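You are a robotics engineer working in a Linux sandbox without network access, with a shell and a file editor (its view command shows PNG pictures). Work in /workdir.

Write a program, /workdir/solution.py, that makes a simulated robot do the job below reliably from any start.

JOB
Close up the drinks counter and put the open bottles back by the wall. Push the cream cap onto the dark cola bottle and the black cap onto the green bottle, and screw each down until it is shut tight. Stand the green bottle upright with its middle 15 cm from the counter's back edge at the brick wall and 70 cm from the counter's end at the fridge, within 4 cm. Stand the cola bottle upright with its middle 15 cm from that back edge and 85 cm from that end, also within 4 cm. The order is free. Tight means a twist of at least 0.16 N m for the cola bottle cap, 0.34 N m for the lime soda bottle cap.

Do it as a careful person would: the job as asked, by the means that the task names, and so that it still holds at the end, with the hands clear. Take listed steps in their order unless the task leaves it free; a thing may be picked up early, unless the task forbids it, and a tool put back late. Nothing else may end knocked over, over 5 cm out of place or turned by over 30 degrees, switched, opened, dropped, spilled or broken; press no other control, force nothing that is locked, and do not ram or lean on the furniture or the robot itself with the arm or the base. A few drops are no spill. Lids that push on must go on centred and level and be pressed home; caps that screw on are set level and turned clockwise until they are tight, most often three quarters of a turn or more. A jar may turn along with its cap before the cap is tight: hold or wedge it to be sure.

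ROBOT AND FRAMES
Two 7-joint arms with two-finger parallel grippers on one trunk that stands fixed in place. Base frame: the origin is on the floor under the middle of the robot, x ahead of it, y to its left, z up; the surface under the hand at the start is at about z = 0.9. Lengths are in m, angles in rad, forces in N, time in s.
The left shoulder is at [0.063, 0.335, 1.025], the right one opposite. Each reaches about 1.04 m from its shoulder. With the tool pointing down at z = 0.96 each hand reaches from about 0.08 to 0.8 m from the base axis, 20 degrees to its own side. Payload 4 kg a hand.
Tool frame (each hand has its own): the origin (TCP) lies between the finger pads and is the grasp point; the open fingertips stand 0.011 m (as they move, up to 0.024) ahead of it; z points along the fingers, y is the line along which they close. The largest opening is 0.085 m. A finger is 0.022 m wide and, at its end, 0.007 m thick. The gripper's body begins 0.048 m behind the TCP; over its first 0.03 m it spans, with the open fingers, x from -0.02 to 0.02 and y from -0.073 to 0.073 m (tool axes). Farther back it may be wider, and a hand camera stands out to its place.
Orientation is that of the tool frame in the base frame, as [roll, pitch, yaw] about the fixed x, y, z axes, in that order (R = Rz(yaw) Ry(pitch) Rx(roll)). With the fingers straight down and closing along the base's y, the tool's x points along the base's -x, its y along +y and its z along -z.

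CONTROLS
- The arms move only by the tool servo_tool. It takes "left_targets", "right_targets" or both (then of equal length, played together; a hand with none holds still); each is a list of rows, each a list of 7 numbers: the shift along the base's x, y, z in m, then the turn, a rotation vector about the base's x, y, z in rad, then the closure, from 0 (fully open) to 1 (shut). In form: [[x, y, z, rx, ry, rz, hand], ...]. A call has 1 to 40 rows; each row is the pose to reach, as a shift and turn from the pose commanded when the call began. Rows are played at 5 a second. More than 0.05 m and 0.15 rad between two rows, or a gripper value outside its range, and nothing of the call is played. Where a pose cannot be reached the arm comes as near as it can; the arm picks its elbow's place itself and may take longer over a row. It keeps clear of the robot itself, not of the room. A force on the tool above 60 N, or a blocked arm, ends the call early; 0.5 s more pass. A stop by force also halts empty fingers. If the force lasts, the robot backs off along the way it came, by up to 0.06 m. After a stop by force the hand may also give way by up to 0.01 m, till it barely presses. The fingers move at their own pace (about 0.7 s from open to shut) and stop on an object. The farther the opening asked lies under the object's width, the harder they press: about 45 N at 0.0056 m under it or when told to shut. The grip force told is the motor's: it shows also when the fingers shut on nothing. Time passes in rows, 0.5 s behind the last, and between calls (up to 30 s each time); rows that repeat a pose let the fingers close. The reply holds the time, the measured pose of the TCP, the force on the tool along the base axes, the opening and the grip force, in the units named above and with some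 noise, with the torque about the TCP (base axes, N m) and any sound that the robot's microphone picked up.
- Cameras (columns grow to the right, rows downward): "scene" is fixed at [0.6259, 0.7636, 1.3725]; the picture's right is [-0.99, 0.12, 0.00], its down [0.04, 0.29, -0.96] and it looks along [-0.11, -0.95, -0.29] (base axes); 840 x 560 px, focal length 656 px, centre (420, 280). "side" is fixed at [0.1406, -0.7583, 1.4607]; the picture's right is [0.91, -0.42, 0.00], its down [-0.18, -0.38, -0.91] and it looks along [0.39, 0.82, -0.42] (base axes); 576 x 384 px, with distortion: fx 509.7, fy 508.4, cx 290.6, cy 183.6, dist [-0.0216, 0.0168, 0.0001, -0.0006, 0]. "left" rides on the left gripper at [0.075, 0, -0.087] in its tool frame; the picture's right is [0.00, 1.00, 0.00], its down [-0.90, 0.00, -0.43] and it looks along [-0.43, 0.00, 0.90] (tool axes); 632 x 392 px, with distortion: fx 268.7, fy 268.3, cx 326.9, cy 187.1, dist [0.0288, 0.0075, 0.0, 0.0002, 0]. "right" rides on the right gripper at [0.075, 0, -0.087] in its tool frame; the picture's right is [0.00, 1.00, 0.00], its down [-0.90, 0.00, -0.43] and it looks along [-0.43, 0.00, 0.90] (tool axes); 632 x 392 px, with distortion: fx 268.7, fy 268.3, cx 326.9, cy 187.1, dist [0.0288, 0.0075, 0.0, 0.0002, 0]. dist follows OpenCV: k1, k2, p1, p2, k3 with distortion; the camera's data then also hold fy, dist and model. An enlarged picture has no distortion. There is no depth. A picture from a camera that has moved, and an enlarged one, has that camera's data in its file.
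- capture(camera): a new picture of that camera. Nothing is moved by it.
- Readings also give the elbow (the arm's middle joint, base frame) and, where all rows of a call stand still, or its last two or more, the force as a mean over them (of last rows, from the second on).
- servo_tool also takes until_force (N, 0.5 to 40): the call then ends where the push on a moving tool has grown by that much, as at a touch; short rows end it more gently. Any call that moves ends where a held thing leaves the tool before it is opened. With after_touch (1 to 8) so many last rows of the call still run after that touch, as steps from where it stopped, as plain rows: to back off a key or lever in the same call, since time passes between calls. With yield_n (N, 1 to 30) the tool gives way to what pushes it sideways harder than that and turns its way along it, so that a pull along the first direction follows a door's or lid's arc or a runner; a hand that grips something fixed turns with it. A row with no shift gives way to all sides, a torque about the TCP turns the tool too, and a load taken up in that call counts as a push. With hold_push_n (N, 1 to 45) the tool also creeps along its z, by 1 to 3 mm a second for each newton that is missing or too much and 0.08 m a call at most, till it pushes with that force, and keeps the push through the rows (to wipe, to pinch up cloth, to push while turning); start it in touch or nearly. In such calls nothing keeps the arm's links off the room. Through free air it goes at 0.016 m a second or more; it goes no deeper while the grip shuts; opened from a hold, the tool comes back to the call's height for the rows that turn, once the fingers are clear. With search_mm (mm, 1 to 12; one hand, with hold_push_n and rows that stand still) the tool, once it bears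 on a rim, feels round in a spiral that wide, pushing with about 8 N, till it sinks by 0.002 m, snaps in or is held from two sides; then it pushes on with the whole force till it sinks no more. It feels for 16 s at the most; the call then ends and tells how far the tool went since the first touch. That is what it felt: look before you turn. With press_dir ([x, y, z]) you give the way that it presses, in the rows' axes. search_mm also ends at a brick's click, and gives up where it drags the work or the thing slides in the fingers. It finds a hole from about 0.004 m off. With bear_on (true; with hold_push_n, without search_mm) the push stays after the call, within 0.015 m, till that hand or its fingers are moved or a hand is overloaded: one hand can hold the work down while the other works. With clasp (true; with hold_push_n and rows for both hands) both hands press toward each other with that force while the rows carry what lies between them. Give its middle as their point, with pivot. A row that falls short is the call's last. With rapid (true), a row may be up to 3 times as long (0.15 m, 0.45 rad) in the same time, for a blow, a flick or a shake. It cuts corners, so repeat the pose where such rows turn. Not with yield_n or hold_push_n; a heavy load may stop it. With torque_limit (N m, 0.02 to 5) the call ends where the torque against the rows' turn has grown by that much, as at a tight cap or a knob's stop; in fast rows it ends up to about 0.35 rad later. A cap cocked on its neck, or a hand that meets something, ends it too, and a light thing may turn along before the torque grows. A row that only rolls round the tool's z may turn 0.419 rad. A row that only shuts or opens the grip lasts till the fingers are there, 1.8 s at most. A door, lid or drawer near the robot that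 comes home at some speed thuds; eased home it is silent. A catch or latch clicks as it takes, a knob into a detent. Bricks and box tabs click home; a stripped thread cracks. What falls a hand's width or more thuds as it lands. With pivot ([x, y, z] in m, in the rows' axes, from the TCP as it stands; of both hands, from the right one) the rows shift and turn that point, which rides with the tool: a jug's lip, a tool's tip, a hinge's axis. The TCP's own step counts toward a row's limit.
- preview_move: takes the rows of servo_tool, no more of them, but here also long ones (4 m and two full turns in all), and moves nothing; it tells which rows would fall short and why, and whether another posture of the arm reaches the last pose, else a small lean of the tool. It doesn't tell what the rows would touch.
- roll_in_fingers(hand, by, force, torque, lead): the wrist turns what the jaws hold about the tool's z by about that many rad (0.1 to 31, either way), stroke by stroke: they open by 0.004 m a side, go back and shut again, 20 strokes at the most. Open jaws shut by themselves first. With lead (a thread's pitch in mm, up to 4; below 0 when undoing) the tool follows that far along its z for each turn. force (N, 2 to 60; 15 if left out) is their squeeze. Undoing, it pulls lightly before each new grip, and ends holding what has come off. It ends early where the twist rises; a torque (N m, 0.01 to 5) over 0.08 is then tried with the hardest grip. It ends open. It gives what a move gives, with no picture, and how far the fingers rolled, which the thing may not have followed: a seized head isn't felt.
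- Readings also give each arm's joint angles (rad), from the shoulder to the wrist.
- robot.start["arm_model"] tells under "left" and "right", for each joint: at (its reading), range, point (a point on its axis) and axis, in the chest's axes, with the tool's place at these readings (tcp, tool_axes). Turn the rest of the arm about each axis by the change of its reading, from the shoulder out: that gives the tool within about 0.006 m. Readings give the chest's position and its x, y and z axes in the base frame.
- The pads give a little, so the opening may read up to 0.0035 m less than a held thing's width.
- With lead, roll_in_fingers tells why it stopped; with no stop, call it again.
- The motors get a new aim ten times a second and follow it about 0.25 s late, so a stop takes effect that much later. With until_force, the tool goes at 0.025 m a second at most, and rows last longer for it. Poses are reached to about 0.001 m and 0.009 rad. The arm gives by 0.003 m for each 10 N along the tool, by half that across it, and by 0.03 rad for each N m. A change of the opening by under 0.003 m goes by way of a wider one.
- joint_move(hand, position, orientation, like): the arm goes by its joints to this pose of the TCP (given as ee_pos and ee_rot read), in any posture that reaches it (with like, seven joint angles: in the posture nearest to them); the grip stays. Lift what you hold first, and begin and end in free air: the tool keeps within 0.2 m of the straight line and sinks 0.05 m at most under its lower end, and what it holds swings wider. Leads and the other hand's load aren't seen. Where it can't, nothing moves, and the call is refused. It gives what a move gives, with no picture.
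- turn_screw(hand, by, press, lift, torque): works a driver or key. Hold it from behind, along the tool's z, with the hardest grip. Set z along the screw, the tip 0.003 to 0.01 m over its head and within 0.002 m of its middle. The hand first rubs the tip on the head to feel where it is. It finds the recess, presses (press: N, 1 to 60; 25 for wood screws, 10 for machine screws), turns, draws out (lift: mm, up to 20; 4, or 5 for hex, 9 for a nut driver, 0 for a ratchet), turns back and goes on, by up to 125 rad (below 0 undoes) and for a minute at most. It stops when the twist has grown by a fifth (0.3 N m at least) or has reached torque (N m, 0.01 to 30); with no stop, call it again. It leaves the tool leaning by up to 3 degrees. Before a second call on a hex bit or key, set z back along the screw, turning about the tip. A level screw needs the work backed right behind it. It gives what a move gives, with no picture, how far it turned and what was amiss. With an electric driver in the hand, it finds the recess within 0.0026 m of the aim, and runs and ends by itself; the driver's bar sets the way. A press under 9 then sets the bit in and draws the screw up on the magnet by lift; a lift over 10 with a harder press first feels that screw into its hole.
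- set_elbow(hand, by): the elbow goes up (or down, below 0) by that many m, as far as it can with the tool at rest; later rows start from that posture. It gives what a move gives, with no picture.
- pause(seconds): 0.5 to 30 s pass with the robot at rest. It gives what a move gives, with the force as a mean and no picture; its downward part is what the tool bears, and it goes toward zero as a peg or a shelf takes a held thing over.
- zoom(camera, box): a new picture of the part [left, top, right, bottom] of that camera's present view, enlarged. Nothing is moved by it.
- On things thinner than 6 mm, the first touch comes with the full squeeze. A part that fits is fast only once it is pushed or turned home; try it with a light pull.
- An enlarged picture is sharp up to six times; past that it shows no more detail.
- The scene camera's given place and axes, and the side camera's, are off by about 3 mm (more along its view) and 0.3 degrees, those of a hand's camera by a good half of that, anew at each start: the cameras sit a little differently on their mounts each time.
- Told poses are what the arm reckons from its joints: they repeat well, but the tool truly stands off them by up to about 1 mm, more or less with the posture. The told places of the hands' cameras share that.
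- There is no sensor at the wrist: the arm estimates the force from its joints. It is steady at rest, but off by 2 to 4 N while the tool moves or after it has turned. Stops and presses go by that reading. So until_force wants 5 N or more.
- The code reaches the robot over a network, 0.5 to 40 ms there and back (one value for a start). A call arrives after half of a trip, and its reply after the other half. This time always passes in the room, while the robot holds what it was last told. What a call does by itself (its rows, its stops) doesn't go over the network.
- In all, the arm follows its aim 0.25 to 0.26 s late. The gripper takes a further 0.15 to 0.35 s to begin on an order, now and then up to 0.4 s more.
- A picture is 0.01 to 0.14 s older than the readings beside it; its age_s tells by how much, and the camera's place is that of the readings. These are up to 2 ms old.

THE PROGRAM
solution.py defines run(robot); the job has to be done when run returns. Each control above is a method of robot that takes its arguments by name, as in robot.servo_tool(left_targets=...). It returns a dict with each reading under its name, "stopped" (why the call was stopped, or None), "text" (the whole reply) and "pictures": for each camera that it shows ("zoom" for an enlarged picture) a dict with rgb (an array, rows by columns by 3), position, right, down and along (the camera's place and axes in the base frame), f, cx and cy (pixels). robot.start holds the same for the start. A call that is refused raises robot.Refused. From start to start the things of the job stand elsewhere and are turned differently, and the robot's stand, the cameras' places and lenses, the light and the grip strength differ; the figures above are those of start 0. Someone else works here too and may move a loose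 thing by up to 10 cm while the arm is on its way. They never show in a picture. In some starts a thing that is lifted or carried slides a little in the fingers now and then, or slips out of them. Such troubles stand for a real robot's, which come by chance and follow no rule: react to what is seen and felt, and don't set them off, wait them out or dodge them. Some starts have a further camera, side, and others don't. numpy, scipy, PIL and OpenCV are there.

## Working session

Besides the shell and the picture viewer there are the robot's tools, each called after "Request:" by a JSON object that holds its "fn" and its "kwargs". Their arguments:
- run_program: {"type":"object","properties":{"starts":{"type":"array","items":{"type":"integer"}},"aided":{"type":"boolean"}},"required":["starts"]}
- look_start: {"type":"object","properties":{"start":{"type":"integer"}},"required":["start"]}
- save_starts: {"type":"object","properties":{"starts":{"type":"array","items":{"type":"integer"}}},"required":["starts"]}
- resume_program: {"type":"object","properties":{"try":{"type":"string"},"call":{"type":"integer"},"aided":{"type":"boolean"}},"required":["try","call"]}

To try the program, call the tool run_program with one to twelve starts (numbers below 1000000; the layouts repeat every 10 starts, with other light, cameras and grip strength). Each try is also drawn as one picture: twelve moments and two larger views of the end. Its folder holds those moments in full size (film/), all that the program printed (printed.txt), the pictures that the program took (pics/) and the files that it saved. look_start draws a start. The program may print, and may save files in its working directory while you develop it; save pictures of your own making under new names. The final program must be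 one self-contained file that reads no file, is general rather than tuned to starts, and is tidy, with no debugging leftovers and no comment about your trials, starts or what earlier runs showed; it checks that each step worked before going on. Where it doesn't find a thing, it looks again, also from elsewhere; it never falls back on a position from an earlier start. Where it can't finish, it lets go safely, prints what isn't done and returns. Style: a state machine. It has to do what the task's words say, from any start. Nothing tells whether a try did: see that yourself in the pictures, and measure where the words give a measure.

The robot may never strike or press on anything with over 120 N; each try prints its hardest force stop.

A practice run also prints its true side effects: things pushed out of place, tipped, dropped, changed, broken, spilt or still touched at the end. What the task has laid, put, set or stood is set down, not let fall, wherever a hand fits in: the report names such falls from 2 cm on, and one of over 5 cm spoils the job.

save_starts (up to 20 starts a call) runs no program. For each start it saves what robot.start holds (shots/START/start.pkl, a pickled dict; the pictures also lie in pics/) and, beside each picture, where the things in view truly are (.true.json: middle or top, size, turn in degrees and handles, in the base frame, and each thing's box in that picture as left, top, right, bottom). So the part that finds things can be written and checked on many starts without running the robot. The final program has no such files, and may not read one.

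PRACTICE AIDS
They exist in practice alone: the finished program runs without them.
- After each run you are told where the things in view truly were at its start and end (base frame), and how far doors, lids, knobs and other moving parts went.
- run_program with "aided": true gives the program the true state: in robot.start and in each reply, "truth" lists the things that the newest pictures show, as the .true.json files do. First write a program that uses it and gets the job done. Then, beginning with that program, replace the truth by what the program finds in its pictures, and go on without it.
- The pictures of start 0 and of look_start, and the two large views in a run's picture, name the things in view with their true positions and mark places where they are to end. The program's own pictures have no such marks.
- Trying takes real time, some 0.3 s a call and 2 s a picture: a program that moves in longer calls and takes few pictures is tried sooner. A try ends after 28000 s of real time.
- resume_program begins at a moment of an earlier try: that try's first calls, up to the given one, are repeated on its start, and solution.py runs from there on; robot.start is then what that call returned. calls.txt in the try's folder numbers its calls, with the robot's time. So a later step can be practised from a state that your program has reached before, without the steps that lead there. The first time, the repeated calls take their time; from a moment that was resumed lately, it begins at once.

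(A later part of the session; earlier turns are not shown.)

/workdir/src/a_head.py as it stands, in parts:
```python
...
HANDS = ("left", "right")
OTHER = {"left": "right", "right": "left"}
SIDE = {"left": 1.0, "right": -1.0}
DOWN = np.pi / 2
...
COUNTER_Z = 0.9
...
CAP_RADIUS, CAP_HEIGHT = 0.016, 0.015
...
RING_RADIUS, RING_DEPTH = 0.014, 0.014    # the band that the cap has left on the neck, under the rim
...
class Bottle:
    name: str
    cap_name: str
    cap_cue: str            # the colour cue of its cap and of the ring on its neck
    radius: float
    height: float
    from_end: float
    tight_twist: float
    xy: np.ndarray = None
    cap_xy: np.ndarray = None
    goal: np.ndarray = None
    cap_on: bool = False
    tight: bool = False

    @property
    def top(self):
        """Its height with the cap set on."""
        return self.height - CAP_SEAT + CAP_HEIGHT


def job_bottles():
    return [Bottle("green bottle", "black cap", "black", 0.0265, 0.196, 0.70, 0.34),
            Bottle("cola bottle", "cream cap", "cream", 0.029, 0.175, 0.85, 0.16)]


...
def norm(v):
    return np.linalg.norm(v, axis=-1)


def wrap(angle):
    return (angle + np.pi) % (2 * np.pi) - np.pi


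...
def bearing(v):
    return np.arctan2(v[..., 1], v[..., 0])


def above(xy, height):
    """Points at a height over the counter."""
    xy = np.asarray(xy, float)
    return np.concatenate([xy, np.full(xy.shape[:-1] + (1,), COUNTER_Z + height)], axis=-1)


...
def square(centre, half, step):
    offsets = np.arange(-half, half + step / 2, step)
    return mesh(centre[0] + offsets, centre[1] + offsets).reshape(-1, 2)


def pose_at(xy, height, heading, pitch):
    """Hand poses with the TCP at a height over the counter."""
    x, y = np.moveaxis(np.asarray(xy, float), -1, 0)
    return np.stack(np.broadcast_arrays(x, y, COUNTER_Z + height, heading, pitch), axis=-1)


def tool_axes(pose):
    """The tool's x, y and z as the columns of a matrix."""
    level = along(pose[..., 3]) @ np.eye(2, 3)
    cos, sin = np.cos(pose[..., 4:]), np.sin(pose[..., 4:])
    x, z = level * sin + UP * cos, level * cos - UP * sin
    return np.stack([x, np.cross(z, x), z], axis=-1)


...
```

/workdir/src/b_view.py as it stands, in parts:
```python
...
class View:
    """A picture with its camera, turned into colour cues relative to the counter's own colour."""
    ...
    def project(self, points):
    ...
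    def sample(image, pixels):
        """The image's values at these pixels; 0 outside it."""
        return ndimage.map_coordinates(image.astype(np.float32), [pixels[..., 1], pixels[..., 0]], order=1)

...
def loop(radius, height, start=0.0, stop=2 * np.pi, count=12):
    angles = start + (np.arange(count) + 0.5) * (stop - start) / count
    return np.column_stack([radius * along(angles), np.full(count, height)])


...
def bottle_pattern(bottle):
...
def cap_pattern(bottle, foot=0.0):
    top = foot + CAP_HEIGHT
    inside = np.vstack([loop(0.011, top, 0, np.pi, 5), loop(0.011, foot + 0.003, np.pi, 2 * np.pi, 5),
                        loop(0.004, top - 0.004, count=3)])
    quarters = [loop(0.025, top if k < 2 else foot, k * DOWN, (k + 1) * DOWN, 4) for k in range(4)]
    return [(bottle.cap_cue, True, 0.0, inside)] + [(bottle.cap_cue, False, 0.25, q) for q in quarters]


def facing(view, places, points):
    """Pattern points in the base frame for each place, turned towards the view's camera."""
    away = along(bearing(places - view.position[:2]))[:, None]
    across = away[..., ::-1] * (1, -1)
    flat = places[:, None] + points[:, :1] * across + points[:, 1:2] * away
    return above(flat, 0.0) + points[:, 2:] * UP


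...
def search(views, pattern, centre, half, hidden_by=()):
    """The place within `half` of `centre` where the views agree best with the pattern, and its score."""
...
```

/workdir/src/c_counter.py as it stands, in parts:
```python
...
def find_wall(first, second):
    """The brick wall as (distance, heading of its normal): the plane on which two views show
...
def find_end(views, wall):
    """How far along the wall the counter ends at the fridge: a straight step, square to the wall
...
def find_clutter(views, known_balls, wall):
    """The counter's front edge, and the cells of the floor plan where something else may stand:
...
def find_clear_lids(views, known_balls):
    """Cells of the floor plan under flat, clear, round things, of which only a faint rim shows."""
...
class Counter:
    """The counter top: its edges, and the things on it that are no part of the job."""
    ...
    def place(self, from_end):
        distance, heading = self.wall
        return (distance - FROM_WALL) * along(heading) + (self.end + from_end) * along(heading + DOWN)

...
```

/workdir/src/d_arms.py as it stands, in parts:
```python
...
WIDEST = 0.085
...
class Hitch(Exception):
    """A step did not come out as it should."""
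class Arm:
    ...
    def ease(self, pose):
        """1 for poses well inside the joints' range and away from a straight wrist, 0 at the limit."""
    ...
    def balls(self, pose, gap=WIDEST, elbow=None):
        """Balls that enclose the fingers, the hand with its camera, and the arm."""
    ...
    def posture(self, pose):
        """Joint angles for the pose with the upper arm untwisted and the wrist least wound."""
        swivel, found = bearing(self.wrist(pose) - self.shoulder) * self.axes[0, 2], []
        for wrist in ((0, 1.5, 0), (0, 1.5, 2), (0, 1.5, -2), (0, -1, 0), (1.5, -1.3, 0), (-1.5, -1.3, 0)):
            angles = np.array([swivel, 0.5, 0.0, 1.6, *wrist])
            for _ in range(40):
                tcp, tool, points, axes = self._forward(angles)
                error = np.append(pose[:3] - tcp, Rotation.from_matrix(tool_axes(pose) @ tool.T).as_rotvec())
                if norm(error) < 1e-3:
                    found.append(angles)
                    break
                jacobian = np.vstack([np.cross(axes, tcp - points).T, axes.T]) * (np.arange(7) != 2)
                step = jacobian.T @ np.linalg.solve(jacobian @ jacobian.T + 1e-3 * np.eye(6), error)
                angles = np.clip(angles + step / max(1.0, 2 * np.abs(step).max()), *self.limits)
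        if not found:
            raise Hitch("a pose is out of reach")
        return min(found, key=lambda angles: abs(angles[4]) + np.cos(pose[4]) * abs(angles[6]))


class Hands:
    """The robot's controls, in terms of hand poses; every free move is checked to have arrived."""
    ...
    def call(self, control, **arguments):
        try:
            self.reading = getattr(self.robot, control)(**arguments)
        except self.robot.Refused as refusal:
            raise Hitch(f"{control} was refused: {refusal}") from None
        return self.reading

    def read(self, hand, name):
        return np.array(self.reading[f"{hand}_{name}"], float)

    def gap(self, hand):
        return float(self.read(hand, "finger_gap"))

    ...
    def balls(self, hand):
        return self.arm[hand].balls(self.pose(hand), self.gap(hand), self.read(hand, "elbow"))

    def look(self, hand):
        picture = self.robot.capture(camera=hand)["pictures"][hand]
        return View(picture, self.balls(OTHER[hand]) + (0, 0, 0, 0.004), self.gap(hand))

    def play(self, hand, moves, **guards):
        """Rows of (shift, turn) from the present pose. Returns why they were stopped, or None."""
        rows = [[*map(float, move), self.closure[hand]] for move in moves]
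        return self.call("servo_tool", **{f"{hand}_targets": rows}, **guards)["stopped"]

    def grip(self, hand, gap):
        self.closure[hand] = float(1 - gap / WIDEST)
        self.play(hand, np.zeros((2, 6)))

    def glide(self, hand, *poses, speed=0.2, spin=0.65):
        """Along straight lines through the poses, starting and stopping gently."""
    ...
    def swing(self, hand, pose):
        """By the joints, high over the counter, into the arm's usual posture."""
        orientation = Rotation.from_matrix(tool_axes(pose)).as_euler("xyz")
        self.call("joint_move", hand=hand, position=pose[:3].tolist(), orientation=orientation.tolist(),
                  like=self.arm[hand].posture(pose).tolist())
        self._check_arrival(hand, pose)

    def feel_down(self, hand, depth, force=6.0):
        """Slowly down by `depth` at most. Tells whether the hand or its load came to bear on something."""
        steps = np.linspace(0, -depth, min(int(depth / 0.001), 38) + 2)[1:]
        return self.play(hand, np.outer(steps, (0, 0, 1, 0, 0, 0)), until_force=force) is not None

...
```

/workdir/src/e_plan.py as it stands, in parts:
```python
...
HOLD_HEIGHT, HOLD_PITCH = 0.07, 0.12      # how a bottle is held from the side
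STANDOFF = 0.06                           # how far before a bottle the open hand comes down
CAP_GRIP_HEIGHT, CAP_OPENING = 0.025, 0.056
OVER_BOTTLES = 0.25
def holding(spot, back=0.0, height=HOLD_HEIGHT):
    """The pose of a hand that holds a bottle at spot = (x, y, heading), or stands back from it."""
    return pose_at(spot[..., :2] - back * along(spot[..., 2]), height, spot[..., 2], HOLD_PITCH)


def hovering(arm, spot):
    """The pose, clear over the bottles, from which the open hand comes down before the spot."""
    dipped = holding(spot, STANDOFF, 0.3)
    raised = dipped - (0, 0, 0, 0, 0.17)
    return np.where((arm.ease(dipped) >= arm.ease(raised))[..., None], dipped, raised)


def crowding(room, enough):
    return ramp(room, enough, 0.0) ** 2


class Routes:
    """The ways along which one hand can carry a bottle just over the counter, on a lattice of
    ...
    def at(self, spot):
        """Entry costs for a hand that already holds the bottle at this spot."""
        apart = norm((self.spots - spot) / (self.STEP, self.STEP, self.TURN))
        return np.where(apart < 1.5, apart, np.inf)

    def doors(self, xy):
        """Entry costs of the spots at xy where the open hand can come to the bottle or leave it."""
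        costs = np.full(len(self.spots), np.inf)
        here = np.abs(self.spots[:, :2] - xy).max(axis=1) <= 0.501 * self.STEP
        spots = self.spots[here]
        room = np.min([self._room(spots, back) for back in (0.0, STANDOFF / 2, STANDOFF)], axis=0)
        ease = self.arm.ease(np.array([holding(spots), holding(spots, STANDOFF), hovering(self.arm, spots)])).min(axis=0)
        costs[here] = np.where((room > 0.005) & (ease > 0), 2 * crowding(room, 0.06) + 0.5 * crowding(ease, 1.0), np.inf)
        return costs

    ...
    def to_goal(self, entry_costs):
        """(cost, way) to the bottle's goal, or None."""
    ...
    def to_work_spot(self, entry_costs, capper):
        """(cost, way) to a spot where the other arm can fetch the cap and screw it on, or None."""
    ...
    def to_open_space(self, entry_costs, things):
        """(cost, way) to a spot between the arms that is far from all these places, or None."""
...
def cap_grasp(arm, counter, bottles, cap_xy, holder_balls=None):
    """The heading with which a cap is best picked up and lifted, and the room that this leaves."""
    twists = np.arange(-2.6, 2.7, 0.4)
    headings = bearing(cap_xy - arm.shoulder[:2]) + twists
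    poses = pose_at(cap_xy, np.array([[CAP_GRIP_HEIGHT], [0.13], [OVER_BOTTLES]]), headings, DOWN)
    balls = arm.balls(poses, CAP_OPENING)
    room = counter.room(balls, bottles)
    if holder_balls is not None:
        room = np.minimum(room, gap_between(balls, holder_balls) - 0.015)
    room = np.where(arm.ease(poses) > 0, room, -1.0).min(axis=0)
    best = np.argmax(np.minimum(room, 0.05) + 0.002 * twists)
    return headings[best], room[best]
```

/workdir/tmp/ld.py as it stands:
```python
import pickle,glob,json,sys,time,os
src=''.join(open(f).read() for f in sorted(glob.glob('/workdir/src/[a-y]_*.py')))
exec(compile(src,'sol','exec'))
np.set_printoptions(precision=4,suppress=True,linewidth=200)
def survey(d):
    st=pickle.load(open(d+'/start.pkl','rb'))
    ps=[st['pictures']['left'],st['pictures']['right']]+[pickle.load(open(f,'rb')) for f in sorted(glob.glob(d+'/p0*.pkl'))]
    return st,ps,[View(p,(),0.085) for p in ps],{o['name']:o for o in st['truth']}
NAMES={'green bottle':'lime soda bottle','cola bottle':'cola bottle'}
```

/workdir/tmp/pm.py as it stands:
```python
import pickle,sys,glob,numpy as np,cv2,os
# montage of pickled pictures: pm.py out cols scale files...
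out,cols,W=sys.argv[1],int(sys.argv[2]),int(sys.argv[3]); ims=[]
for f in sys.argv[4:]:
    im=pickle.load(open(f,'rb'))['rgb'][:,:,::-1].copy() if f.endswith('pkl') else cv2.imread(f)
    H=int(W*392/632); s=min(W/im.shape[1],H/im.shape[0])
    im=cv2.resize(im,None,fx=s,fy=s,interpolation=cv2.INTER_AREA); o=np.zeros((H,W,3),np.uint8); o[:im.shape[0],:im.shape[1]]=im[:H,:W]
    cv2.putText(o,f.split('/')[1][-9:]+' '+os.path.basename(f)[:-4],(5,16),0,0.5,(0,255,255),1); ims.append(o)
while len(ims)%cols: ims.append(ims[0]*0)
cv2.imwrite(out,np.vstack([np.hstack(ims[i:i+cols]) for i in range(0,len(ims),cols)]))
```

```bash
cd /workdir && df -h . | tail -1 && python3 - <<'E'
s=open('src/e_plan.py').read()
s=s.replace('''        ease = self.arm.ease(np.array([holding(spots), holding(spots, STANDOFF), hovering(self.arm, spots)])).min(axis=0)
        costs[here] = np.where((room > 0.005) & (ease > 0), 2 * crowding(room, 0.06) + 0.5 * crowding(ease, 1.0), np.inf)
''','''        ease = np.minimum(self.arm.ease(holding(spots, STANDOFF)), 2 * self.arm.ease(hovering(self.arm, spots)))
        toll = 2 * crowding(room, 0.06) + 0.5 * crowding(ease, 1.0)
        costs[here] = np.where((room > 0.005) & (ease > 0), toll, np.inf)
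''')
s=s.replace('''def crowding(''','''def over(arm, xy, height, heading):
    """The pose of a hand that points down at xy, drawn in as far as its reach at that height asks."""
    out = xy - arm.shoulder[:2]
    reach = np.sqrt(0.69 ** 2 - (COUNTER_Z + height + arm.hand - arm.shoulder[2]) ** 2)
    return pose_at(arm.shoulder[:2] + out * min(1.0, reach / norm(out)), height, heading, DOWN)


def crowding(''')
s=s.replace('''    poses = pose_at(cap_xy, np.array([[CAP_GRIP_HEIGHT], [0.13], [OVER_BOTTLES]]), headings, DOWN)
''','''    poses = np.array([pose_at(cap_xy, height, headings, DOWN) for height in (CAP_GRIP_HEIGHT, 0.065)]
                     + [over(arm, cap_xy, height, headings) for height in (0.15, OVER_BOTTLES)])
''')
open('src/e_plan.py','w').write(s)
s=open('src/d_arms.py').read()
s=s.replace('''        for wrist in ((0, 1.5, 0), (0, 1.5, 2), (0, 1.5, -2), (0, -1, 0), (1.5, -1.3, 0), (-1.5, -1.3, 0)):
''','''        for wrist in ((0, 1.5, 0), (0, 1.5, 2), (0, 1.5, -2), (0, -1, 0), (1.5, -1.3, 0), (-1.5, -1.3, 0)):
''')
s=s.replace('''        return min(found, key=lambda angles: abs(angles[4]) + np.cos(pose[4]) * abs(angles[6]))
''','''        level = pose[4] < 0.2
        return min(found, key=lambda angles: angles[5] if level else abs(angles[4]))
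''').replace('''"""Joint angles for the pose with the upper arm untwisted and the wrist least wound."""''','''"""Joint angles for the pose: the upper arm untwisted, the wrist of a level hand bent upward."""''')
open('src/d_arms.py','w').write(s)
s=open('src/b_view.py').read()
s=s.rstrip('\n')+'''


def fit_edge(view, bottle, inside, outside, guess, half):
    """The place where the cap's colour is strongest on `inside` against `outside`, and that contrast."""
    cue = view.cues["shade" if bottle.cap_cue == "black" else "warmth"]
    for half, step in ((half, 0.0007), (0.001, 0.0001)):
        places = square(guess, half, step)
        on, off = (view.sample(cue, view.project(facing(view, places, points))) for points in (inside, outside))
        contrast = np.clip(on - off, -0.1, 0.4).mean(axis=1)
        guess = places[contrast.argmax()]
    return guess, contrast.max()


def fit_ring(view, bottle):
    inside, inner, outer = (loop(RING_RADIUS + offset, bottle.height - RING_DEPTH, count=48)
                            for offset in (0.0, -0.0035, 0.0035))
    return fit_edge(view, bottle, np.vstack([inside, inside]), np.vstack([inner, outer]), bottle.xy, 0.016)


def fit_cap(view, bottle, guess, foot=0.0, spread=DOWN):
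    """Fits the outline of a cap whose lower edge is at the height `foot`: the arcs, `spread` to
    either side, that face the camera and that face away from it."""
    inside, outside = (np.vstack([loop(radius, foot + CAP_HEIGHT, DOWN - spread, DOWN + spread, 30),
                                  loop(radius, foot, -DOWN - spread, -DOWN + spread, 30)])
                       for radius in (CAP_RADIUS - 0.001, CAP_RADIUS + 0.001))
    return fit_edge(view, bottle, inside, outside, guess, 0.007)

'''
open('src/b_view.py','w').write(s)
s=open('src/a_head.py').read()
s=s.replace("    tight_twist: float\n","    tight_twist: float\n    least_score: float      # of its pattern, for it to count as seen\n").replace("0.70, 0.34)","0.70, 0.34, 0.35)").replace("0.85, 0.16)","0.85, 0.16, 0.17)")
open('src/a_head.py','w').write(s)
E
cat > src/f_job.py <<'E'

# ---------------------------------------------------------------- the job

CARRY_LIFT = 0.012
SIGHTING_GAP = 0.055          # of the TCP over a neck ring or a cap's middle while they are measured
WOUND_UP = 2.7                # the wrist's twist before a clockwise stroke
LEAST_CAP_SCORE = 0.3
MOST_HITCHES = 12


def mirrored(hand, pose):
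    """A pose given for the left hand, for either."""
    return np.multiply(pose, (1, SIDE[hand], 1, SIDE[hand], 1))


PARKED = (0.2, 0.56, 1.24, 0.5, DOWN)
READY = (0.66, 0.26, 1.25, -0.15, 0.05)
LOOK_DOWN = (0.45, 0.22, 1.24, 0.0, 1.47)
LOOK_AHEAD = (0.52, 0.2, 1.25, 0.0, 0.95)
LOOK_AT_WALL = (0.56, 0.16, 1.23, -0.2, 0.25)


class Job:
    """The state machine. A state is a method that returns the next state, or None at the end."""

    def __init__(self, robot):
        self.hands = Hands(robot)
        self.bottles = job_bottles()
        self.counter = None
        self.bottle = self.holder = self.capper = self.spot = None
        self.holds_bottle = self.holds_cap = False
        self.camera_error = np.zeros(2)
        self.hitches = 0

    def run(self):
        state = self.survey
        while state:
            try:
                state = state()
            except Hitch as hitch:
                print(f"{state.__name__}: {hitch}")
                self.hitches += 1
                state = self.let_go if self.hitches <= MOST_HITCHES else None
        for bottle in self.bottles:
            if not bottle.tight:
                print(f"Not done: the {bottle.cap_name} is not tight on the {bottle.name}.")
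            if not self.in_place(bottle):
                print(f"Not done: the {bottle.name} was not seen standing at its place by the wall.")

    @staticmethod
    def in_place(bottle):
        return bottle.xy is not None and bottle.goal is not None and norm(bottle.xy - bottle.goal) < 0.022

    # ---- states

    def survey(self):
        hands, views, wall_views = self.hands, [], []
        for hand in HANDS:
            views.append(hands.look(hand))
            for lookout in (LOOK_DOWN, LOOK_AHEAD):
                hands.swing(hand, mirrored(hand, lookout))
                views.append(hands.look(hand))
        for hand in HANDS:
            hands.swing(hand, np.multiply(LOOK_AT_WALL, (1, SIDE[hand], 1, 1, 1)))
            wall_views.append(hands.look(hand))
        views += wall_views
        if self.counter is None:
            hands.swing("right", np.array([0.46, -0.36, 1.25, -0.9, 0.55]))
            views.append(hands.look("right"))
            wall = find_wall(*wall_views)
            end = None if wall is None else find_end(views[-4:], wall)
            if end is None:
                raise Hitch("the counter's edges were not found")
        else:
            wall, end = self.counter.wall, self.counter.end
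        hidden_by = []
        for bottle in self.bottles:
            xy, score = search(views, bottle_pattern(bottle), (0.6, 0.0), 0.6, hidden_by)
            note("survey", bottle.name, xy, score)
            bottle.xy = xy if score > bottle.least_score else None
            if bottle.xy is None:
                raise Hitch(f"the {bottle.name} was not found")
            hidden_by = bottle_balls(bottle)
        for bottle in self.bottles:
            if not bottle.cap_on:
                xy, score = search(views, cap_pattern(bottle), (0.6, 0.0), 0.6, self.bottle_balls(0.004))
                note("survey", bottle.cap_name, xy, score)
                bottle.cap_xy = xy if score > LEAST_CAP_SCORE else None
                if bottle.cap_xy is None:
                    raise Hitch(f"the {bottle.cap_name} was not found")
        known = np.vstack([self.bottle_balls(0.012)] + [np.append(above(bottle.cap_xy, 0.007), 0.03)
                                                        for bottle in self.bottles if not bottle.cap_on])
        clutter, front = find_clutter(views, known, wall)
        self.counter = Counter(wall, end, front, clutter, find_clear_lids(views, known))
        for bottle in self.bottles:
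            bottle.goal = self.counter.place(bottle.from_end)
        return self.plan

    def plan(self):
        open_jobs = [bottle for bottle in self.bottles if not (bottle.tight and self.in_place(bottle))]
        if not open_jobs:
            return None
        options = []
        for bottle in open_jobs:
            for hand in HANDS:
                routes = Routes(self.hands.arm[hand], self.counter, self.bottles, bottle)
                cost, way, _ = self.next_leg(routes, hand, routes.doors(bottle.xy))
                note("option", bottle.name, hand, cost)
                if way is not None:
                    options.append((cost, bottle, hand, way[0]))
        if not options:
            raise Hitch("no hand can get at a bottle")
        _, self.bottle, self.holder, self.spot = min(options, key=lambda option: option[0])
        self.capper = OTHER[self.holder]
        return self.take_bottle

    def take_bottle(self):
        hands, hand, bottle = self.hands, self.holder, self.bottle
        hands.swing(self.capper, mirrored(self.capper, PARKED))
        hands.grip(hand, WIDEST)
        hands.swing(hand, mirrored(hand, READY))
        hands.swing(hand, hovering(hands.arm[hand], self.spot))
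        for back, height in ((STANDOFF, 0.25), (STANDOFF, 0.19), (STANDOFF, 0.13), (STANDOFF, HOLD_HEIGHT)):
            hands.glide(hand, holding(self.spot, back, height), speed=0.15)
            xy, score = search([hands.look(hand)], bottle_pattern(bottle), bottle.xy, 0.03)
            note("approach", bottle.name, xy, score)
            if score < bottle.least_score / 2 or norm(xy - bottle.xy) > 0.015:
                raise Hitch(f"the {bottle.name} is no longer where it was")
            self.spot[:2] = (self.spot[:2] + xy) / 2
        hands.glide(hand, holding(self.spot, 0.04), holding(self.spot), speed=0.08)
        self.grip_bottle()
        return self.carry

    def carry(self):
        hands, hand = self.hands, self.holder
        hands.swing(self.capper, mirrored(self.capper, LOOK_DOWN))
        self.follow_loose_things([hands.look(each) for each in HANDS])
        routes = Routes(hands.arm[hand], self.counter, self.bottles, self.bottle)
        _, way, then = self.next_leg(routes, hand, routes.at(self.spot))
        if way is None:
            raise Hitch(f"there is no clear way for the {self.bottle.name}")
        note("way", way[0], way[-1], len(way))
        if len(way) > 1:
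            way[0] = self.spot
            lifted = holding(way, height=HOLD_HEIGHT + CARRY_LIFT)
            hands.glide(hand, lifted[0], speed=0.04)
            hands.glide(hand, *lifted[1:], speed=0.1, spin=0.4)
            self.spot = way[-1]
            self.stand_bottle()
            if then == self.sight_neck:
                hands.grip(hand, 2 * self.bottle.radius + 0.008)
                self.grip_bottle()
        return then

    def sight_neck(self):
        hands, hand, bottle = self.hands, self.capper, self.bottle
        hands.grip(hand, CAP_OPENING)
        sightings = []
        for twist in (WOUND_UP - np.pi, WOUND_UP):
            pose = self.over_neck(bottle.height - RING_DEPTH + SIGHTING_GAP, twist)
            hands.glide(hand, *([] if sightings else [self.over_neck(OVER_BOTTLES, twist)]), pose)
            xy, contrast = fit_ring(hands.look(hand), bottle)
            note("ring", bottle.name, xy, contrast)
            if contrast < 0.04:
                raise Hitch(f"the neck of the {bottle.name} was not found")
            sightings.append(xy)
        bottle.xy = np.mean(sightings, axis=0)
        self.camera_error = (sightings[-1] - bottle.xy) @ tool_axes(pose)[:2, :2]
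        note("neck", bottle.name, bottle.xy, self.camera_error)
        if norm(self.camera_error) > 0.008:
            raise Hitch(f"the views of the {bottle.name}'s neck disagree")
        return self.fetch_cap

    def fetch_cap(self):
        hands, hand, bottle = self.hands, self.capper, self.bottle
        arm = hands.arm[hand]
        heading, room = cap_grasp(arm, self.counter, self.bottles, bottle.cap_xy, hands.balls(self.holder))
        note("cap grasp", heading, room)
        if room <= 0:
            raise Hitch(f"there is no room to pick up the {bottle.cap_name}")
        hands.glide(hand, self.risen(hand), over(arm, bottle.cap_xy, OVER_BOTTLES, heading))
        for height in (0.15, CAP_HEIGHT / 2 + SIGHTING_GAP, 0.04):
            pose = over(arm, bottle.cap_xy, height, heading)
            hands.glide(hand, pose)
            view = hands.look(hand)
            xy, score = search([view], cap_pattern(bottle), bottle.cap_xy, 0.13, self.bottle_balls(0.004))
            note("cap", bottle.cap_name, xy, score)
            if score < LEAST_CAP_SCORE:
                raise Hitch(f"the {bottle.cap_name} is no longer where it was")
            xy, contrast = fit_cap(view, bottle, xy)
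            xy = xy - tool_axes(pose)[:2, :2] @ self.camera_error
            note("cap fit", bottle.cap_name, xy, contrast)
            moved, bottle.cap_xy = norm(xy - bottle.cap_xy) > 0.012, xy
            if moved:
                return self.fetch_cap
        hands.glide(hand, over(arm, bottle.cap_xy, 0.04, heading), over(arm, bottle.cap_xy, CAP_GRIP_HEIGHT, heading), speed=0.05)
        hands.grip(hand, 0.0)
        self.holds_cap = True
        self.check_cap_held()
        note("held", self.cap_offset())
        hands.glide(hand, over(arm, bottle.cap_xy, 0.06, heading), speed=0.05)
        self.check_cap_held()
        hands.glide(hand, over(arm, bottle.cap_xy, OVER_BOTTLES, heading), self.over_neck(OVER_BOTTLES, WOUND_UP), speed=0.15)
        self.check_cap_held()
        return self.set_cap

    def set_cap(self):
        hands, hand, bottle = self.hands, self.capper, self.bottle
        hands.glide(hand, self.over_neck(bottle.height + CAP_GRIP_HEIGHT + 0.012, WOUND_UP), speed=0.08)
        note("held", self.cap_offset())
        touched = hands.feel_down(hand, 0.028)
        sunk = COUNTER_Z + bottle.height + CAP_GRIP_HEIGHT - hands.pose(hand)[2]
        note("sunk", sunk, touched)
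        note("held", self.cap_offset())
        self.check_cap_held()
        if not touched or sunk < 0.006:
            raise Hitch(f"the {bottle.cap_name} did not go over the neck")
        bottle.cap_on, bottle.cap_xy, self.holds_cap = True, None, False
        return self.screw

    def screw(self):
        hands, hand, bottle = self.hands, self.capper, self.bottle
        hands.play(hand, np.zeros((5, 6)), hold_push_n=8)
        rest = self.twist()
        for _ in range(35):
            hands.play(hand, np.outer([0.05, 0.1, 0.15], (0, 0, 0, 0, 0, -1)), hold_push_n=8)
            twist = self.twist() - rest
            note("twist", twist)
            if twist.mean() > bottle.tight_twist + 0.2:
                bottle.tight = True
                break
        hands.grip(hand, 0.046)
        note("twist open", self.twist() - rest)
        hands.glide(hand, self.risen(hand), speed=0.1)
        hands.look(hand)
        if not bottle.tight:
            raise Hitch("not tight")
        return self.carry

    def let_go(self):
        hands = self.hands
        if self.capper:
            if self.holds_cap and hands.gap(self.capper) > 0.005:
                heading = hands.pose(self.capper)[3]
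                arm = hands.arm[self.capper]
                heading, _ = cap_grasp(arm, self.counter, self.bottles, self.bottle.cap_xy, hands.balls(self.holder))
                hands.glide(self.capper, self.risen(self.capper),
                            *(over(arm, self.bottle.cap_xy, height, heading) for height in (OVER_BOTTLES, 0.045)))
                hands.feel_down(self.capper, 0.025)
            self.holds_cap = False
            hands.grip(self.capper, 0.046)
            hands.glide(self.capper, self.risen(self.capper), speed=0.1)
            hands.swing(self.capper, mirrored(self.capper, PARKED))
            hand = self.holder
            if self.holds_bottle:
                self.stand_bottle()
                hands.grip(hand, 2 * self.bottle.radius + 0.006)
                self.holds_bottle = False
            hands.grip(hand, WIDEST)
            pose = hands.pose(hand)
            if pose[2] < COUNTER_Z + 0.28:
                height = pose[2] - COUNTER_Z
                hands.glide(hand, holding(self.spot, STANDOFF, height), speed=0.08)
                hands.glide(hand, hovering(hands.arm[hand], self.spot))
            hands.swing(hand, mirrored(hand, READY))
            self.bottle = self.holder = self.capper = None
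        return self.survey

    # ---- helpers

    def bottle_balls(self, margin):
        return np.vstack([bottle_balls(bottle, margin) for bottle in self.bottles])

    def next_leg(self, routes, hand, entry_costs):
        """(cost, way, next state) for the next stretch that this hand should carry a bottle."""
        bottle = routes.bottle
        if bottle.tight:
            found, then = routes.to_goal(entry_costs), self.let_go
        else:
            found, then = routes.to_work_spot(entry_costs, self.hands.arm[OTHER[hand]]), self.sight_neck
        if found:
            return *found, then
        things = [other.xy for other in routes.others] + [each.cap_xy for each in self.bottles if not each.cap_on]
        found = routes.to_open_space(entry_costs, things)
        if found and norm(found[1][-1, :2] - bottle.xy) > 0.03:
            return found[0] + 5, found[1], self.let_go
        return np.inf, None, None

    def follow_loose_things(self, views):
        for bottle in self.bottles:
            if bottle is not self.bottle:
                xy, score = search(views, bottle_pattern(bottle), bottle.xy, 0.13, bottle_balls(self.bottle, 0.004))
                note("follow", bottle.name, xy, score)
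                if score > 1.3 * bottle.least_score and norm(xy - bottle.xy) > 0.015:
                    bottle.xy = xy
        for bottle in self.bottles:
            if not bottle.cap_on:
                xy, score = search(views, cap_pattern(bottle), bottle.cap_xy, 0.13, self.bottle_balls(0.004))
                note("follow", bottle.cap_name, xy, score)
                if score > 1.5 * LEAST_CAP_SCORE and norm(xy - bottle.cap_xy) > 0.015:
                    bottle.cap_xy = xy

    def grip_bottle(self):
        self.hands.grip(self.holder, 0.0)
        self.holds_bottle, self.bottle.xy = True, self.spot[:2].copy()
        if abs(self.hands.gap(self.holder) - 2 * self.bottle.radius + 0.002) > 0.005:
            raise Hitch(f"the fingers did not close on the {self.bottle.name}")

    def stand_bottle(self):
        depth = self.hands.pose(self.holder)[2] - COUNTER_Z - HOLD_HEIGHT
        if depth > 0.002:
            self.hands.feel_down(self.holder, depth + 0.001)

    def over_neck(self, height, twist):
        heading = bearing(self.bottle.xy - self.hands.arm[self.capper].shoulder[:2]) + twist
        return pose_at(self.bottle.xy, height, heading, DOWN)

    def risen(self, hand):
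        pose = self.hands.pose(hand)
        return over(self.hands.arm[hand], pose[:2], max(pose[2] - COUNTER_Z, OVER_BOTTLES), pose[3])

    def check_cap_held(self):
        if abs(self.hands.gap(self.capper) - 2 * CAP_RADIUS + 0.001) > 0.003:
            raise Hitch(f"the {self.bottle.cap_name} is not in the fingers")

    def cap_offset(self):
        pose = self.hands.pose(self.capper)
        xy, contrast = fit_cap(self.hands.look(self.capper), self.bottle, pose[:2],
                               pose[2] - COUNTER_Z - CAP_GRIP_HEIGHT, 0.9)
        return (xy - pose[:2]) @ tool_axes(pose)[:2, :2] - self.camera_error, contrast

    def twist(self):
        self.hands.call("pause", seconds=0.6)
        return np.array([self.hands.read(self.capper, "moment")[2], -self.hands.read(self.holder, "moment")[2]])


def run(robot):
    Job(robot).run()
E
cat > dev/wrap.py <<'E'


# ======================= development only
import pickle, sys, time, traceback
np.set_printoptions(precision=4, suppress=True, linewidth=250)
_N = {'green bottle': 'lime soda bottle', 'cola bottle': 'cola bottle', 'black cap': 'lime soda bottle cap', 'cream cap': 'cola bottle cap'}
_T = {}; _LOG = open('log.txt', 'w')
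def _log(*a): print(*a, file=_LOG, flush=True)
def note(*a):
    a = [round(float(x), 4) if isinstance(x, (float, np.floating)) else x for x in a]
    if len(a) > 2 and isinstance(a[1], str) and a[1] in _N and isinstance(a[2], np.ndarray) and _N[a[1]] in _T:
        a.append('ERRmm ' + str((1000 * (a[2] - _T[_N[a[1]]]['centre'][:2])).round(1)))
    _log('      #', *a)
def _state():
    names = [f.name for f in traceback.extract_stack()]
    k = max(i for i, n in enumerate(names) if n == 'run')
    return '/'.join(n for n in names[k + 1:-2] if n not in ('call', 'play', '<listcomp>'))
class _Proxy:
    def __init__(s, r):
        s._r = r; s.start = r.start; s.Refused = r.Refused; s.n = 0; s._truth(r.start)
    def _truth(s, r):
        for o in r.get('truth') or []:
            old = _T.get(o['name']); _T[o['name']] = o
            if 'centre' in o and ((old is None and o['name'] in _N.values()) or old is not None and (np.abs(np.subtract(old['centre'], o['centre'])).max() > 0.0005 or old.get('tilt') != o.get('tilt') or old.get('yaw') != o.get('yaw'))):
                _log('      T', o['name'], o['centre'], 'yaw', o.get('yaw'), 'tilt', o.get('tilt'))
    def __getattr__(s, name):
        f = getattr(s._r, name)
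        def g(**kw):
            s.n += 1
            try: r = f(**kw)
            except s.Refused as e:
                _log(s.n, _state(), 'REFUSED', e); raise
            h = kw.get('hand') or ('left' if 'left_targets' in kw else 'right' if 'right_targets' in kw else None)
            line = f"{s.n} t={r.get('t')} {_state()}"
            if h: line += f" {h[0].upper()} {r[h+'_ee_pos']} F{r[h+'_ft_force']} M{r[h+'_moment']} gap {r[h+'_finger_gap']} {r[h+'_grasp_force']}N elz {r[h+'_elbow'][2]} q3 {r[h+'_joint angles'][2]}"
            _log(line)
            if r.get('stopped'): _log('      STOP', r['stopped'])
            if name not in ('capture', 'zoom'):
                for l in r['text'].split('\n'):
                    if not l.startswith(('left_', 'right_', 't:', 'chest')) and 'joints allow' not in l and l.strip(): _log('      |', l[:260])
            s._truth(r)
            return r
        return g
_init = View.__init__; _count = [0]
def _view(self, picture, robot_balls=(), finger_gap=None):
    _count[0] += 1; p = dict(picture); p['png'] = cv2.imencode('.png', np.asarray(p.pop('rgb')))[1]
    p.update(balls=robot_balls, gap=finger_gap, truth=dict(_T))
    pickle.dump(p, open(f"v{_count[0]:03d}_{_state().split('/')[0]}.pkl", 'wb')); _log('      view', _count[0])
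    _init(self, picture, robot_balls, finger_gap)
View.__init__ = _view
_run = run
MOST_HITCHES = min(MOST_HITCHES, DEV_HITCHES)
def run(robot):
    _print = print
    globals()['print'] = lambda *a, **k: (_print(*a, **k), None if 'file' in k else _print('      PRINT', *a, file=_LOG, flush=True))
    _run(_Proxy(robot))
E
cat > build.sh <<'E'
#!/bin/bash
# build.sh dev [hitches] | final
cd /workdir
if [ "$1" = final ]; then cat src/[a-y]_*.py | grep -v '^ *note(' > solution.py
else (cat src/[a-y]_*.py; echo "DEV_HITCHES=${2:-99}"; cat dev/wrap.py $3) > solution.py; fi
python3 -m py_compile solution.py && wc -l solution.py
E
chmod +x build.sh; ./build.sh dev 3
sed -i "s/im=pickle.load(open(f,'rb'))\['rgb'\]\[:,:,::-1\].copy()/p=pickle.load(open(f,'rb')) if f.endswith('pkl') else 0; im=(p['rgb'] if 'rgb' in p else cv2.imdecode(p['png'],1))[:,:,::-1].copy()/" tmp/pm.py
cat >> tmp/ld.py <<'E'
def note(*a): pass
def lv(f):
    p=pickle.load(open(f,'rb')); p['rgb']=cv2.imdecode(p['png'],1); v=View(p,p['balls'],p['gap']); v.p=p; return v
E
```

```text
/dev/vda        252G  1.7G   80G   3% /
1215 solution.py
```

Request:
{"fn": "run_program", "kwargs": {"starts": [0,1,2,3], "aided": true}}

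```text
start 0: the program ran to its end; ended at 732 s after 398 calls; force stops 0; side effects: none; picture: runs/011_start0/film.png
truly, at the start (base frame, m): cola bottle middle [0.54, 0.111, 0.987], turned 59.0 degrees; lime soda bottle middle [0.599, -0.095, 0.998], turned 37.0 degrees; counter top [0.61, 0.137, 0.9], turned -90.0 degrees; cola bottle cap middle [0.41, 0.09, 0.907], turned -90.0 degrees; lime soda bottle cap middle [0.41, -0.27, 0.907], turned -90.0 degrees; stirrer tub lid middle [0.579, -0.311, 0.904], turned -90.0 degrees
truly, at the end (base frame, m): cola bottle middle [0.902, 0.037, 0.987], turned 3.0 degrees; lime soda bottle middle [0.903, -0.114, 0.998], turned 54.0 degrees; counter top [0.61, 0.137, 0.9], turned -90.0 degrees; coffee jar lid middle [0.8, 0.335, 1.053], turned -90.0 degrees; stirrer tub lid middle [0.579, -0.311, 0.904], turned -90.0 degrees; mug middle [0.65, 0.35, 0.947], turned -110.0 degrees; lime soda bottle cap middle [0.903, -0.114, 1.092], turned -72.0 degrees; coffee stirrer middle [0.741, -0.362, 0.959], turned 52.0 degrees; coffee stirrer middle [0.728, -0.372, 0.958], turned 84.0 degrees; coffee stirrer middle [0.74, -0.365, 0.959], turned 58.0 degrees; coffee stirrer middle [0.718, -0.383, 0.958], turned 105.0 degrees; coffee stirrer middle [0.736, -0.373, 0.956], turned 93.0 degrees; coffee stirrer middle [0.725, -0.382, 0.956], turned 110.0 degrees; coffee stirrer middle [0.746, -0.367, 0.957], turned 58.0 degrees; coffee stirrer middle [0.715, -0.392, 0.958], turned 126.0 degrees; coffee stirrer middle [0.742, -0.37, 0.956], turned 45.0 degrees
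truly, parts that move: kettle lid turns from 0 (shut) to 82 (open) degrees: -0 at the start, -0 to -0 on the way, -0 at the end; kettle switch turns from 0 (shut) to 14 (open) degrees: 0 at the start, 0 to 0 on the way, 0 at the end
take_bottle: the green bottle is no longer where it was
set_cap: the cream cap did not go over the neck

start 1: the program crashed; ended at 616 s after 358 calls; force stops 0; side effects: none; picture: runs/011_start1/film.png
truly, at the start (base frame, m): cola bottle middle [0.525, 0.186, 0.987], turned -92.0 degrees; lime soda bottle middle [0.496, 0.085, 0.998], turned 103.0 degrees; counter top [0.61, 0.138, 0.9], turned -90.0 degrees; lime soda bottle cap middle [0.41, -0.099, 0.907], turned -90.0 degrees; cola bottle cap middle [0.41, 0.261, 0.907], turned -90.0 degrees; stirrer tub lid middle [0.579, -0.31, 0.904], turned -90.0 degrees
truly, at the end (base frame, m): cola bottle middle [0.907, 0.039, 0.987], turned 178.0 degrees; lime soda bottle middle [0.396, 0.046, 0.998], turned 49.0 degrees; counter top [0.61, 0.138, 0.9], turned -90.0 degrees; lime soda bottle cap middle [0.396, 0.046, 1.092], turned 40.0 degrees; coffee jar lid middle [0.8, 0.335, 1.053], turned -90.0 degrees; stirrer tub lid middle [0.579, -0.31, 0.904], turned -90.0 degrees; mug middle [0.65, 0.35, 0.947], turned -110.0 degrees; coffee stirrer middle [0.741, -0.362, 0.959], turned 52.0 degrees; coffee stirrer middle [0.728, -0.371, 0.958], turned 84.0 degrees; coffee stirrer middle [0.74, -0.365, 0.959], turned 58.0 degrees; coffee stirrer middle [0.718, -0.383, 0.958], turned 105.0 degrees; coffee stirrer middle [0.736, -0.373, 0.956], turned 93.0 degrees; coffee stirrer middle [0.725, -0.382, 0.956], turned 110.0 degrees; coffee stirrer middle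 [0.746, -0.367, 0.957], turned 58.0 degrees; coffee stirrer middle [0.715, -0.392, 0.958], turned 126.0 degrees; coffee stirrer middle [0.742, -0.37, 0.956], turned 45.0 degrees
truly, parts that move: second wide unit drawer slides from 0 (shut) to 685 (open) mm: 0 at the start, 0 to 0 on the way, 0 at the end; kettle switch turns from 0 (shut) to 14 (open) degrees: 0 at the start, 0 to 0 on the way, 0 at the end; kettle lid turns from 0 (shut) to 82 (open) degrees: -0 at the start, -0 to -0 on the way, -0 at the end
fetch_cap: there is no room to pick up the black cap
survey: joint_move was refused: it found no way there; nothing moved
screw: not tight
Traceback (most recent call last):
  File "solution.py", line 1215, in run
    _run(_Proxy(robot))
    ~~~~^^^^^^^^^^^^^^^
  File "solution.py", line 1158, in run
    Job(robot).run()
    ~~~~~~~~~~~~~~^^
  File "solution.py", line 859, in run
    state = state()
  File "solution.py", line 927, in plan
    cost, way, _ = self.next_leg(routes, hand, routes.doors(bottle.xy))
                   ~~~~~~~~~~~~~^^^^^^^^^^^^^^^^^^^^^^^^^^^^^^^^^^^^^^^
  File "solution.py", line 1100, in next_leg
    found, then = routes.to_work_spot(entry_costs, self.hands.arm[OTHER[hand]]), self.sight_neck
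                  ~~~~~~~~~~~~~~~~~~~^^^^^^^^^^^^^^^^^^^^^^^^^^^^^^^^^^^^^^^^^^
  File "solution.py", line 774, in to_work_spot
    most_room = cap_grasp(capper, self.counter, self.others, cap_xy)[1]
                ~~~~~~~~~^^^^^^^^^^^^^^^^^^^^^^^^^^^^^^^^^^^^^^^^^^^
  File "solution.py", line 810, in cap_grasp
    headings = bearing(cap_xy - arm.shoulder[:2]) + twists
                       ~~~~~~~^~~~~~~~~~~~~~~~~~
TypeError: unsupported operand type(s) for -: 'NoneType' and 'float'

start 2: the program ran to its end; ended at 267 s after 103 calls; force stops 0; side effects: none; picture: runs/011_start2/film.png
truly, at the start (base frame, m): cola bottle middle [0.285, -0.159, 0.987], turned 67.0 degrees; lime soda bottle middle [0.402, -0.277, 0.998], turned 120.0 degrees; counter top [0.61, 0.087, 0.9], turned -90.0 degrees; lime soda bottle cap middle [0.328, -0.26, 0.907], turned -90.0 degrees; cola bottle cap middle [0.328, 0.1, 0.907], turned -90.0 degrees; stirrer tub lid middle [0.579, -0.361, 0.904], turned -90.0 degrees; straw dispenser lid middle [0.503, -0.588, 0.914], turned -117.0 degrees
truly, at the end (base frame, m): cola bottle middle [0.285, -0.159, 0.987], turned 67.0 degrees; lime soda bottle middle [0.402, -0.277, 0.998], turned 120.0 degrees; counter top [0.61, 0.087, 0.9], turned -90.0 degrees; lime soda bottle cap middle [0.328, -0.26, 0.907], turned -90.0 degrees; stirrer tub lid middle [0.579, -0.361, 0.904], turned -90.0 degrees; coffee stirrer middle [0.718, -0.433, 0.958], turned 105.0 degrees; coffee stirrer middle [0.728, -0.422, 0.958], turned 84.0 degrees; coffee stirrer middle [0.71, -0.455, 0.96], turned 160.0 degrees; coffee stirrer middle [0.74, -0.415, 0.959], turned 58.0 degrees; coffee stirrer middle [0.741, -0.412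, 0.959], turned 52.0 degrees; coffee stirrer middle [0.736, -0.423, 0.956], turned 93.0 degrees; coffee stirrer middle [0.731, -0.432, 0.955], turned 113.0 degrees; coffee stirrer middle [0.742, -0.42, 0.956], turned 45.0 degrees; coffee stirrer middle [0.746, -0.417, 0.957], turned 58.0 degrees; cola bottle cap middle [0.328, 0.1, 0.907], turned -90.0 degrees; coffee stirrer middle [0.724, -0.457, 0.957], turned -178.0 degrees
truly, parts that move: kettle lid turns from 0 (shut) to 82 (open) degrees: -0 at the start, -0 to -0 on the way, -0 at the end; kettle switch turns from 0 (shut) to 14 (open) degrees: 0 at the start, 0 to 0 on the way, 0 at the end
take_bottle: the green bottle is no longer where it was
take_bottle: the green bottle is no longer where it was
take_bottle: the green bottle is no longer where it was
take_bottle: the green bottle is no longer where it was
Not done: the black cap is not tight on the green bottle.
Not done: the green bottle was not seen standing at its place by the wall.
Not done: the cream cap is not tight on the cola bottle.
Not done: the cola bottle was not seen standing at its place by the wall.

start 3: the program ran to its end; ended at 624 s after 323 calls; force stops 0; side effects: none; picture: runs/011_start3/film.png
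truly, at the start (base frame, m): cola bottle middle [0.491, 0.109, 0.987], turned 138.0 degrees; lime soda bottle middle [0.673, 0.061, 0.998], turned 42.0 degrees; counter top [0.66, 0.137, 0.9], turned -90.0 degrees; lime soda bottle cap middle [0.46, -0.094, 0.907], turned -90.0 degrees; cola bottle cap middle [0.46, 0.266, 0.907], turned -90.0 degrees
truly, at the end (base frame, m): cola bottle middle [0.941, 0.025, 0.987], turned 101.0 degrees; lime soda bottle middle [0.673, 0.061, 0.998], turned 42.0 degrees; counter top [0.66, 0.137, 0.9], turned -90.0 degrees; lime soda bottle cap middle [0.46, -0.094, 0.907], turned -90.0 degrees; cola bottle cap middle [0.941, 0.025, 1.071], turned -51.0 degrees; coffee jar lid middle [0.85, 0.335, 1.053], turned -90.0 degrees; mug middle [0.7, 0.35, 0.947], turned -110.0 degrees; coffee jar middle [0.85, 0.335, 0.981], turned -90.0 degrees; stirrer tub lid middle [0.629, -0.311, 0.904], turned -90.0 degrees; water bottle cap middle [0.989, -0.208, 1.104], turned -85.0 degrees
truly, parts that move: kettle switch turns from 0 (shut) to 14 (open) degrees: 0 at the start, 0 to 0 on the way, 0 at the end
take_bottle: the cola bottle is no longer where it was
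set_cap: the cream cap did not go over the neck
set_cap: the cream cap did not go over the neck
take_bottle: the green bottle is no longer where it was
Not done: the black cap is not tight on the green bottle.
Not done: the green bottle was not seen standing at its place by the wall.
```

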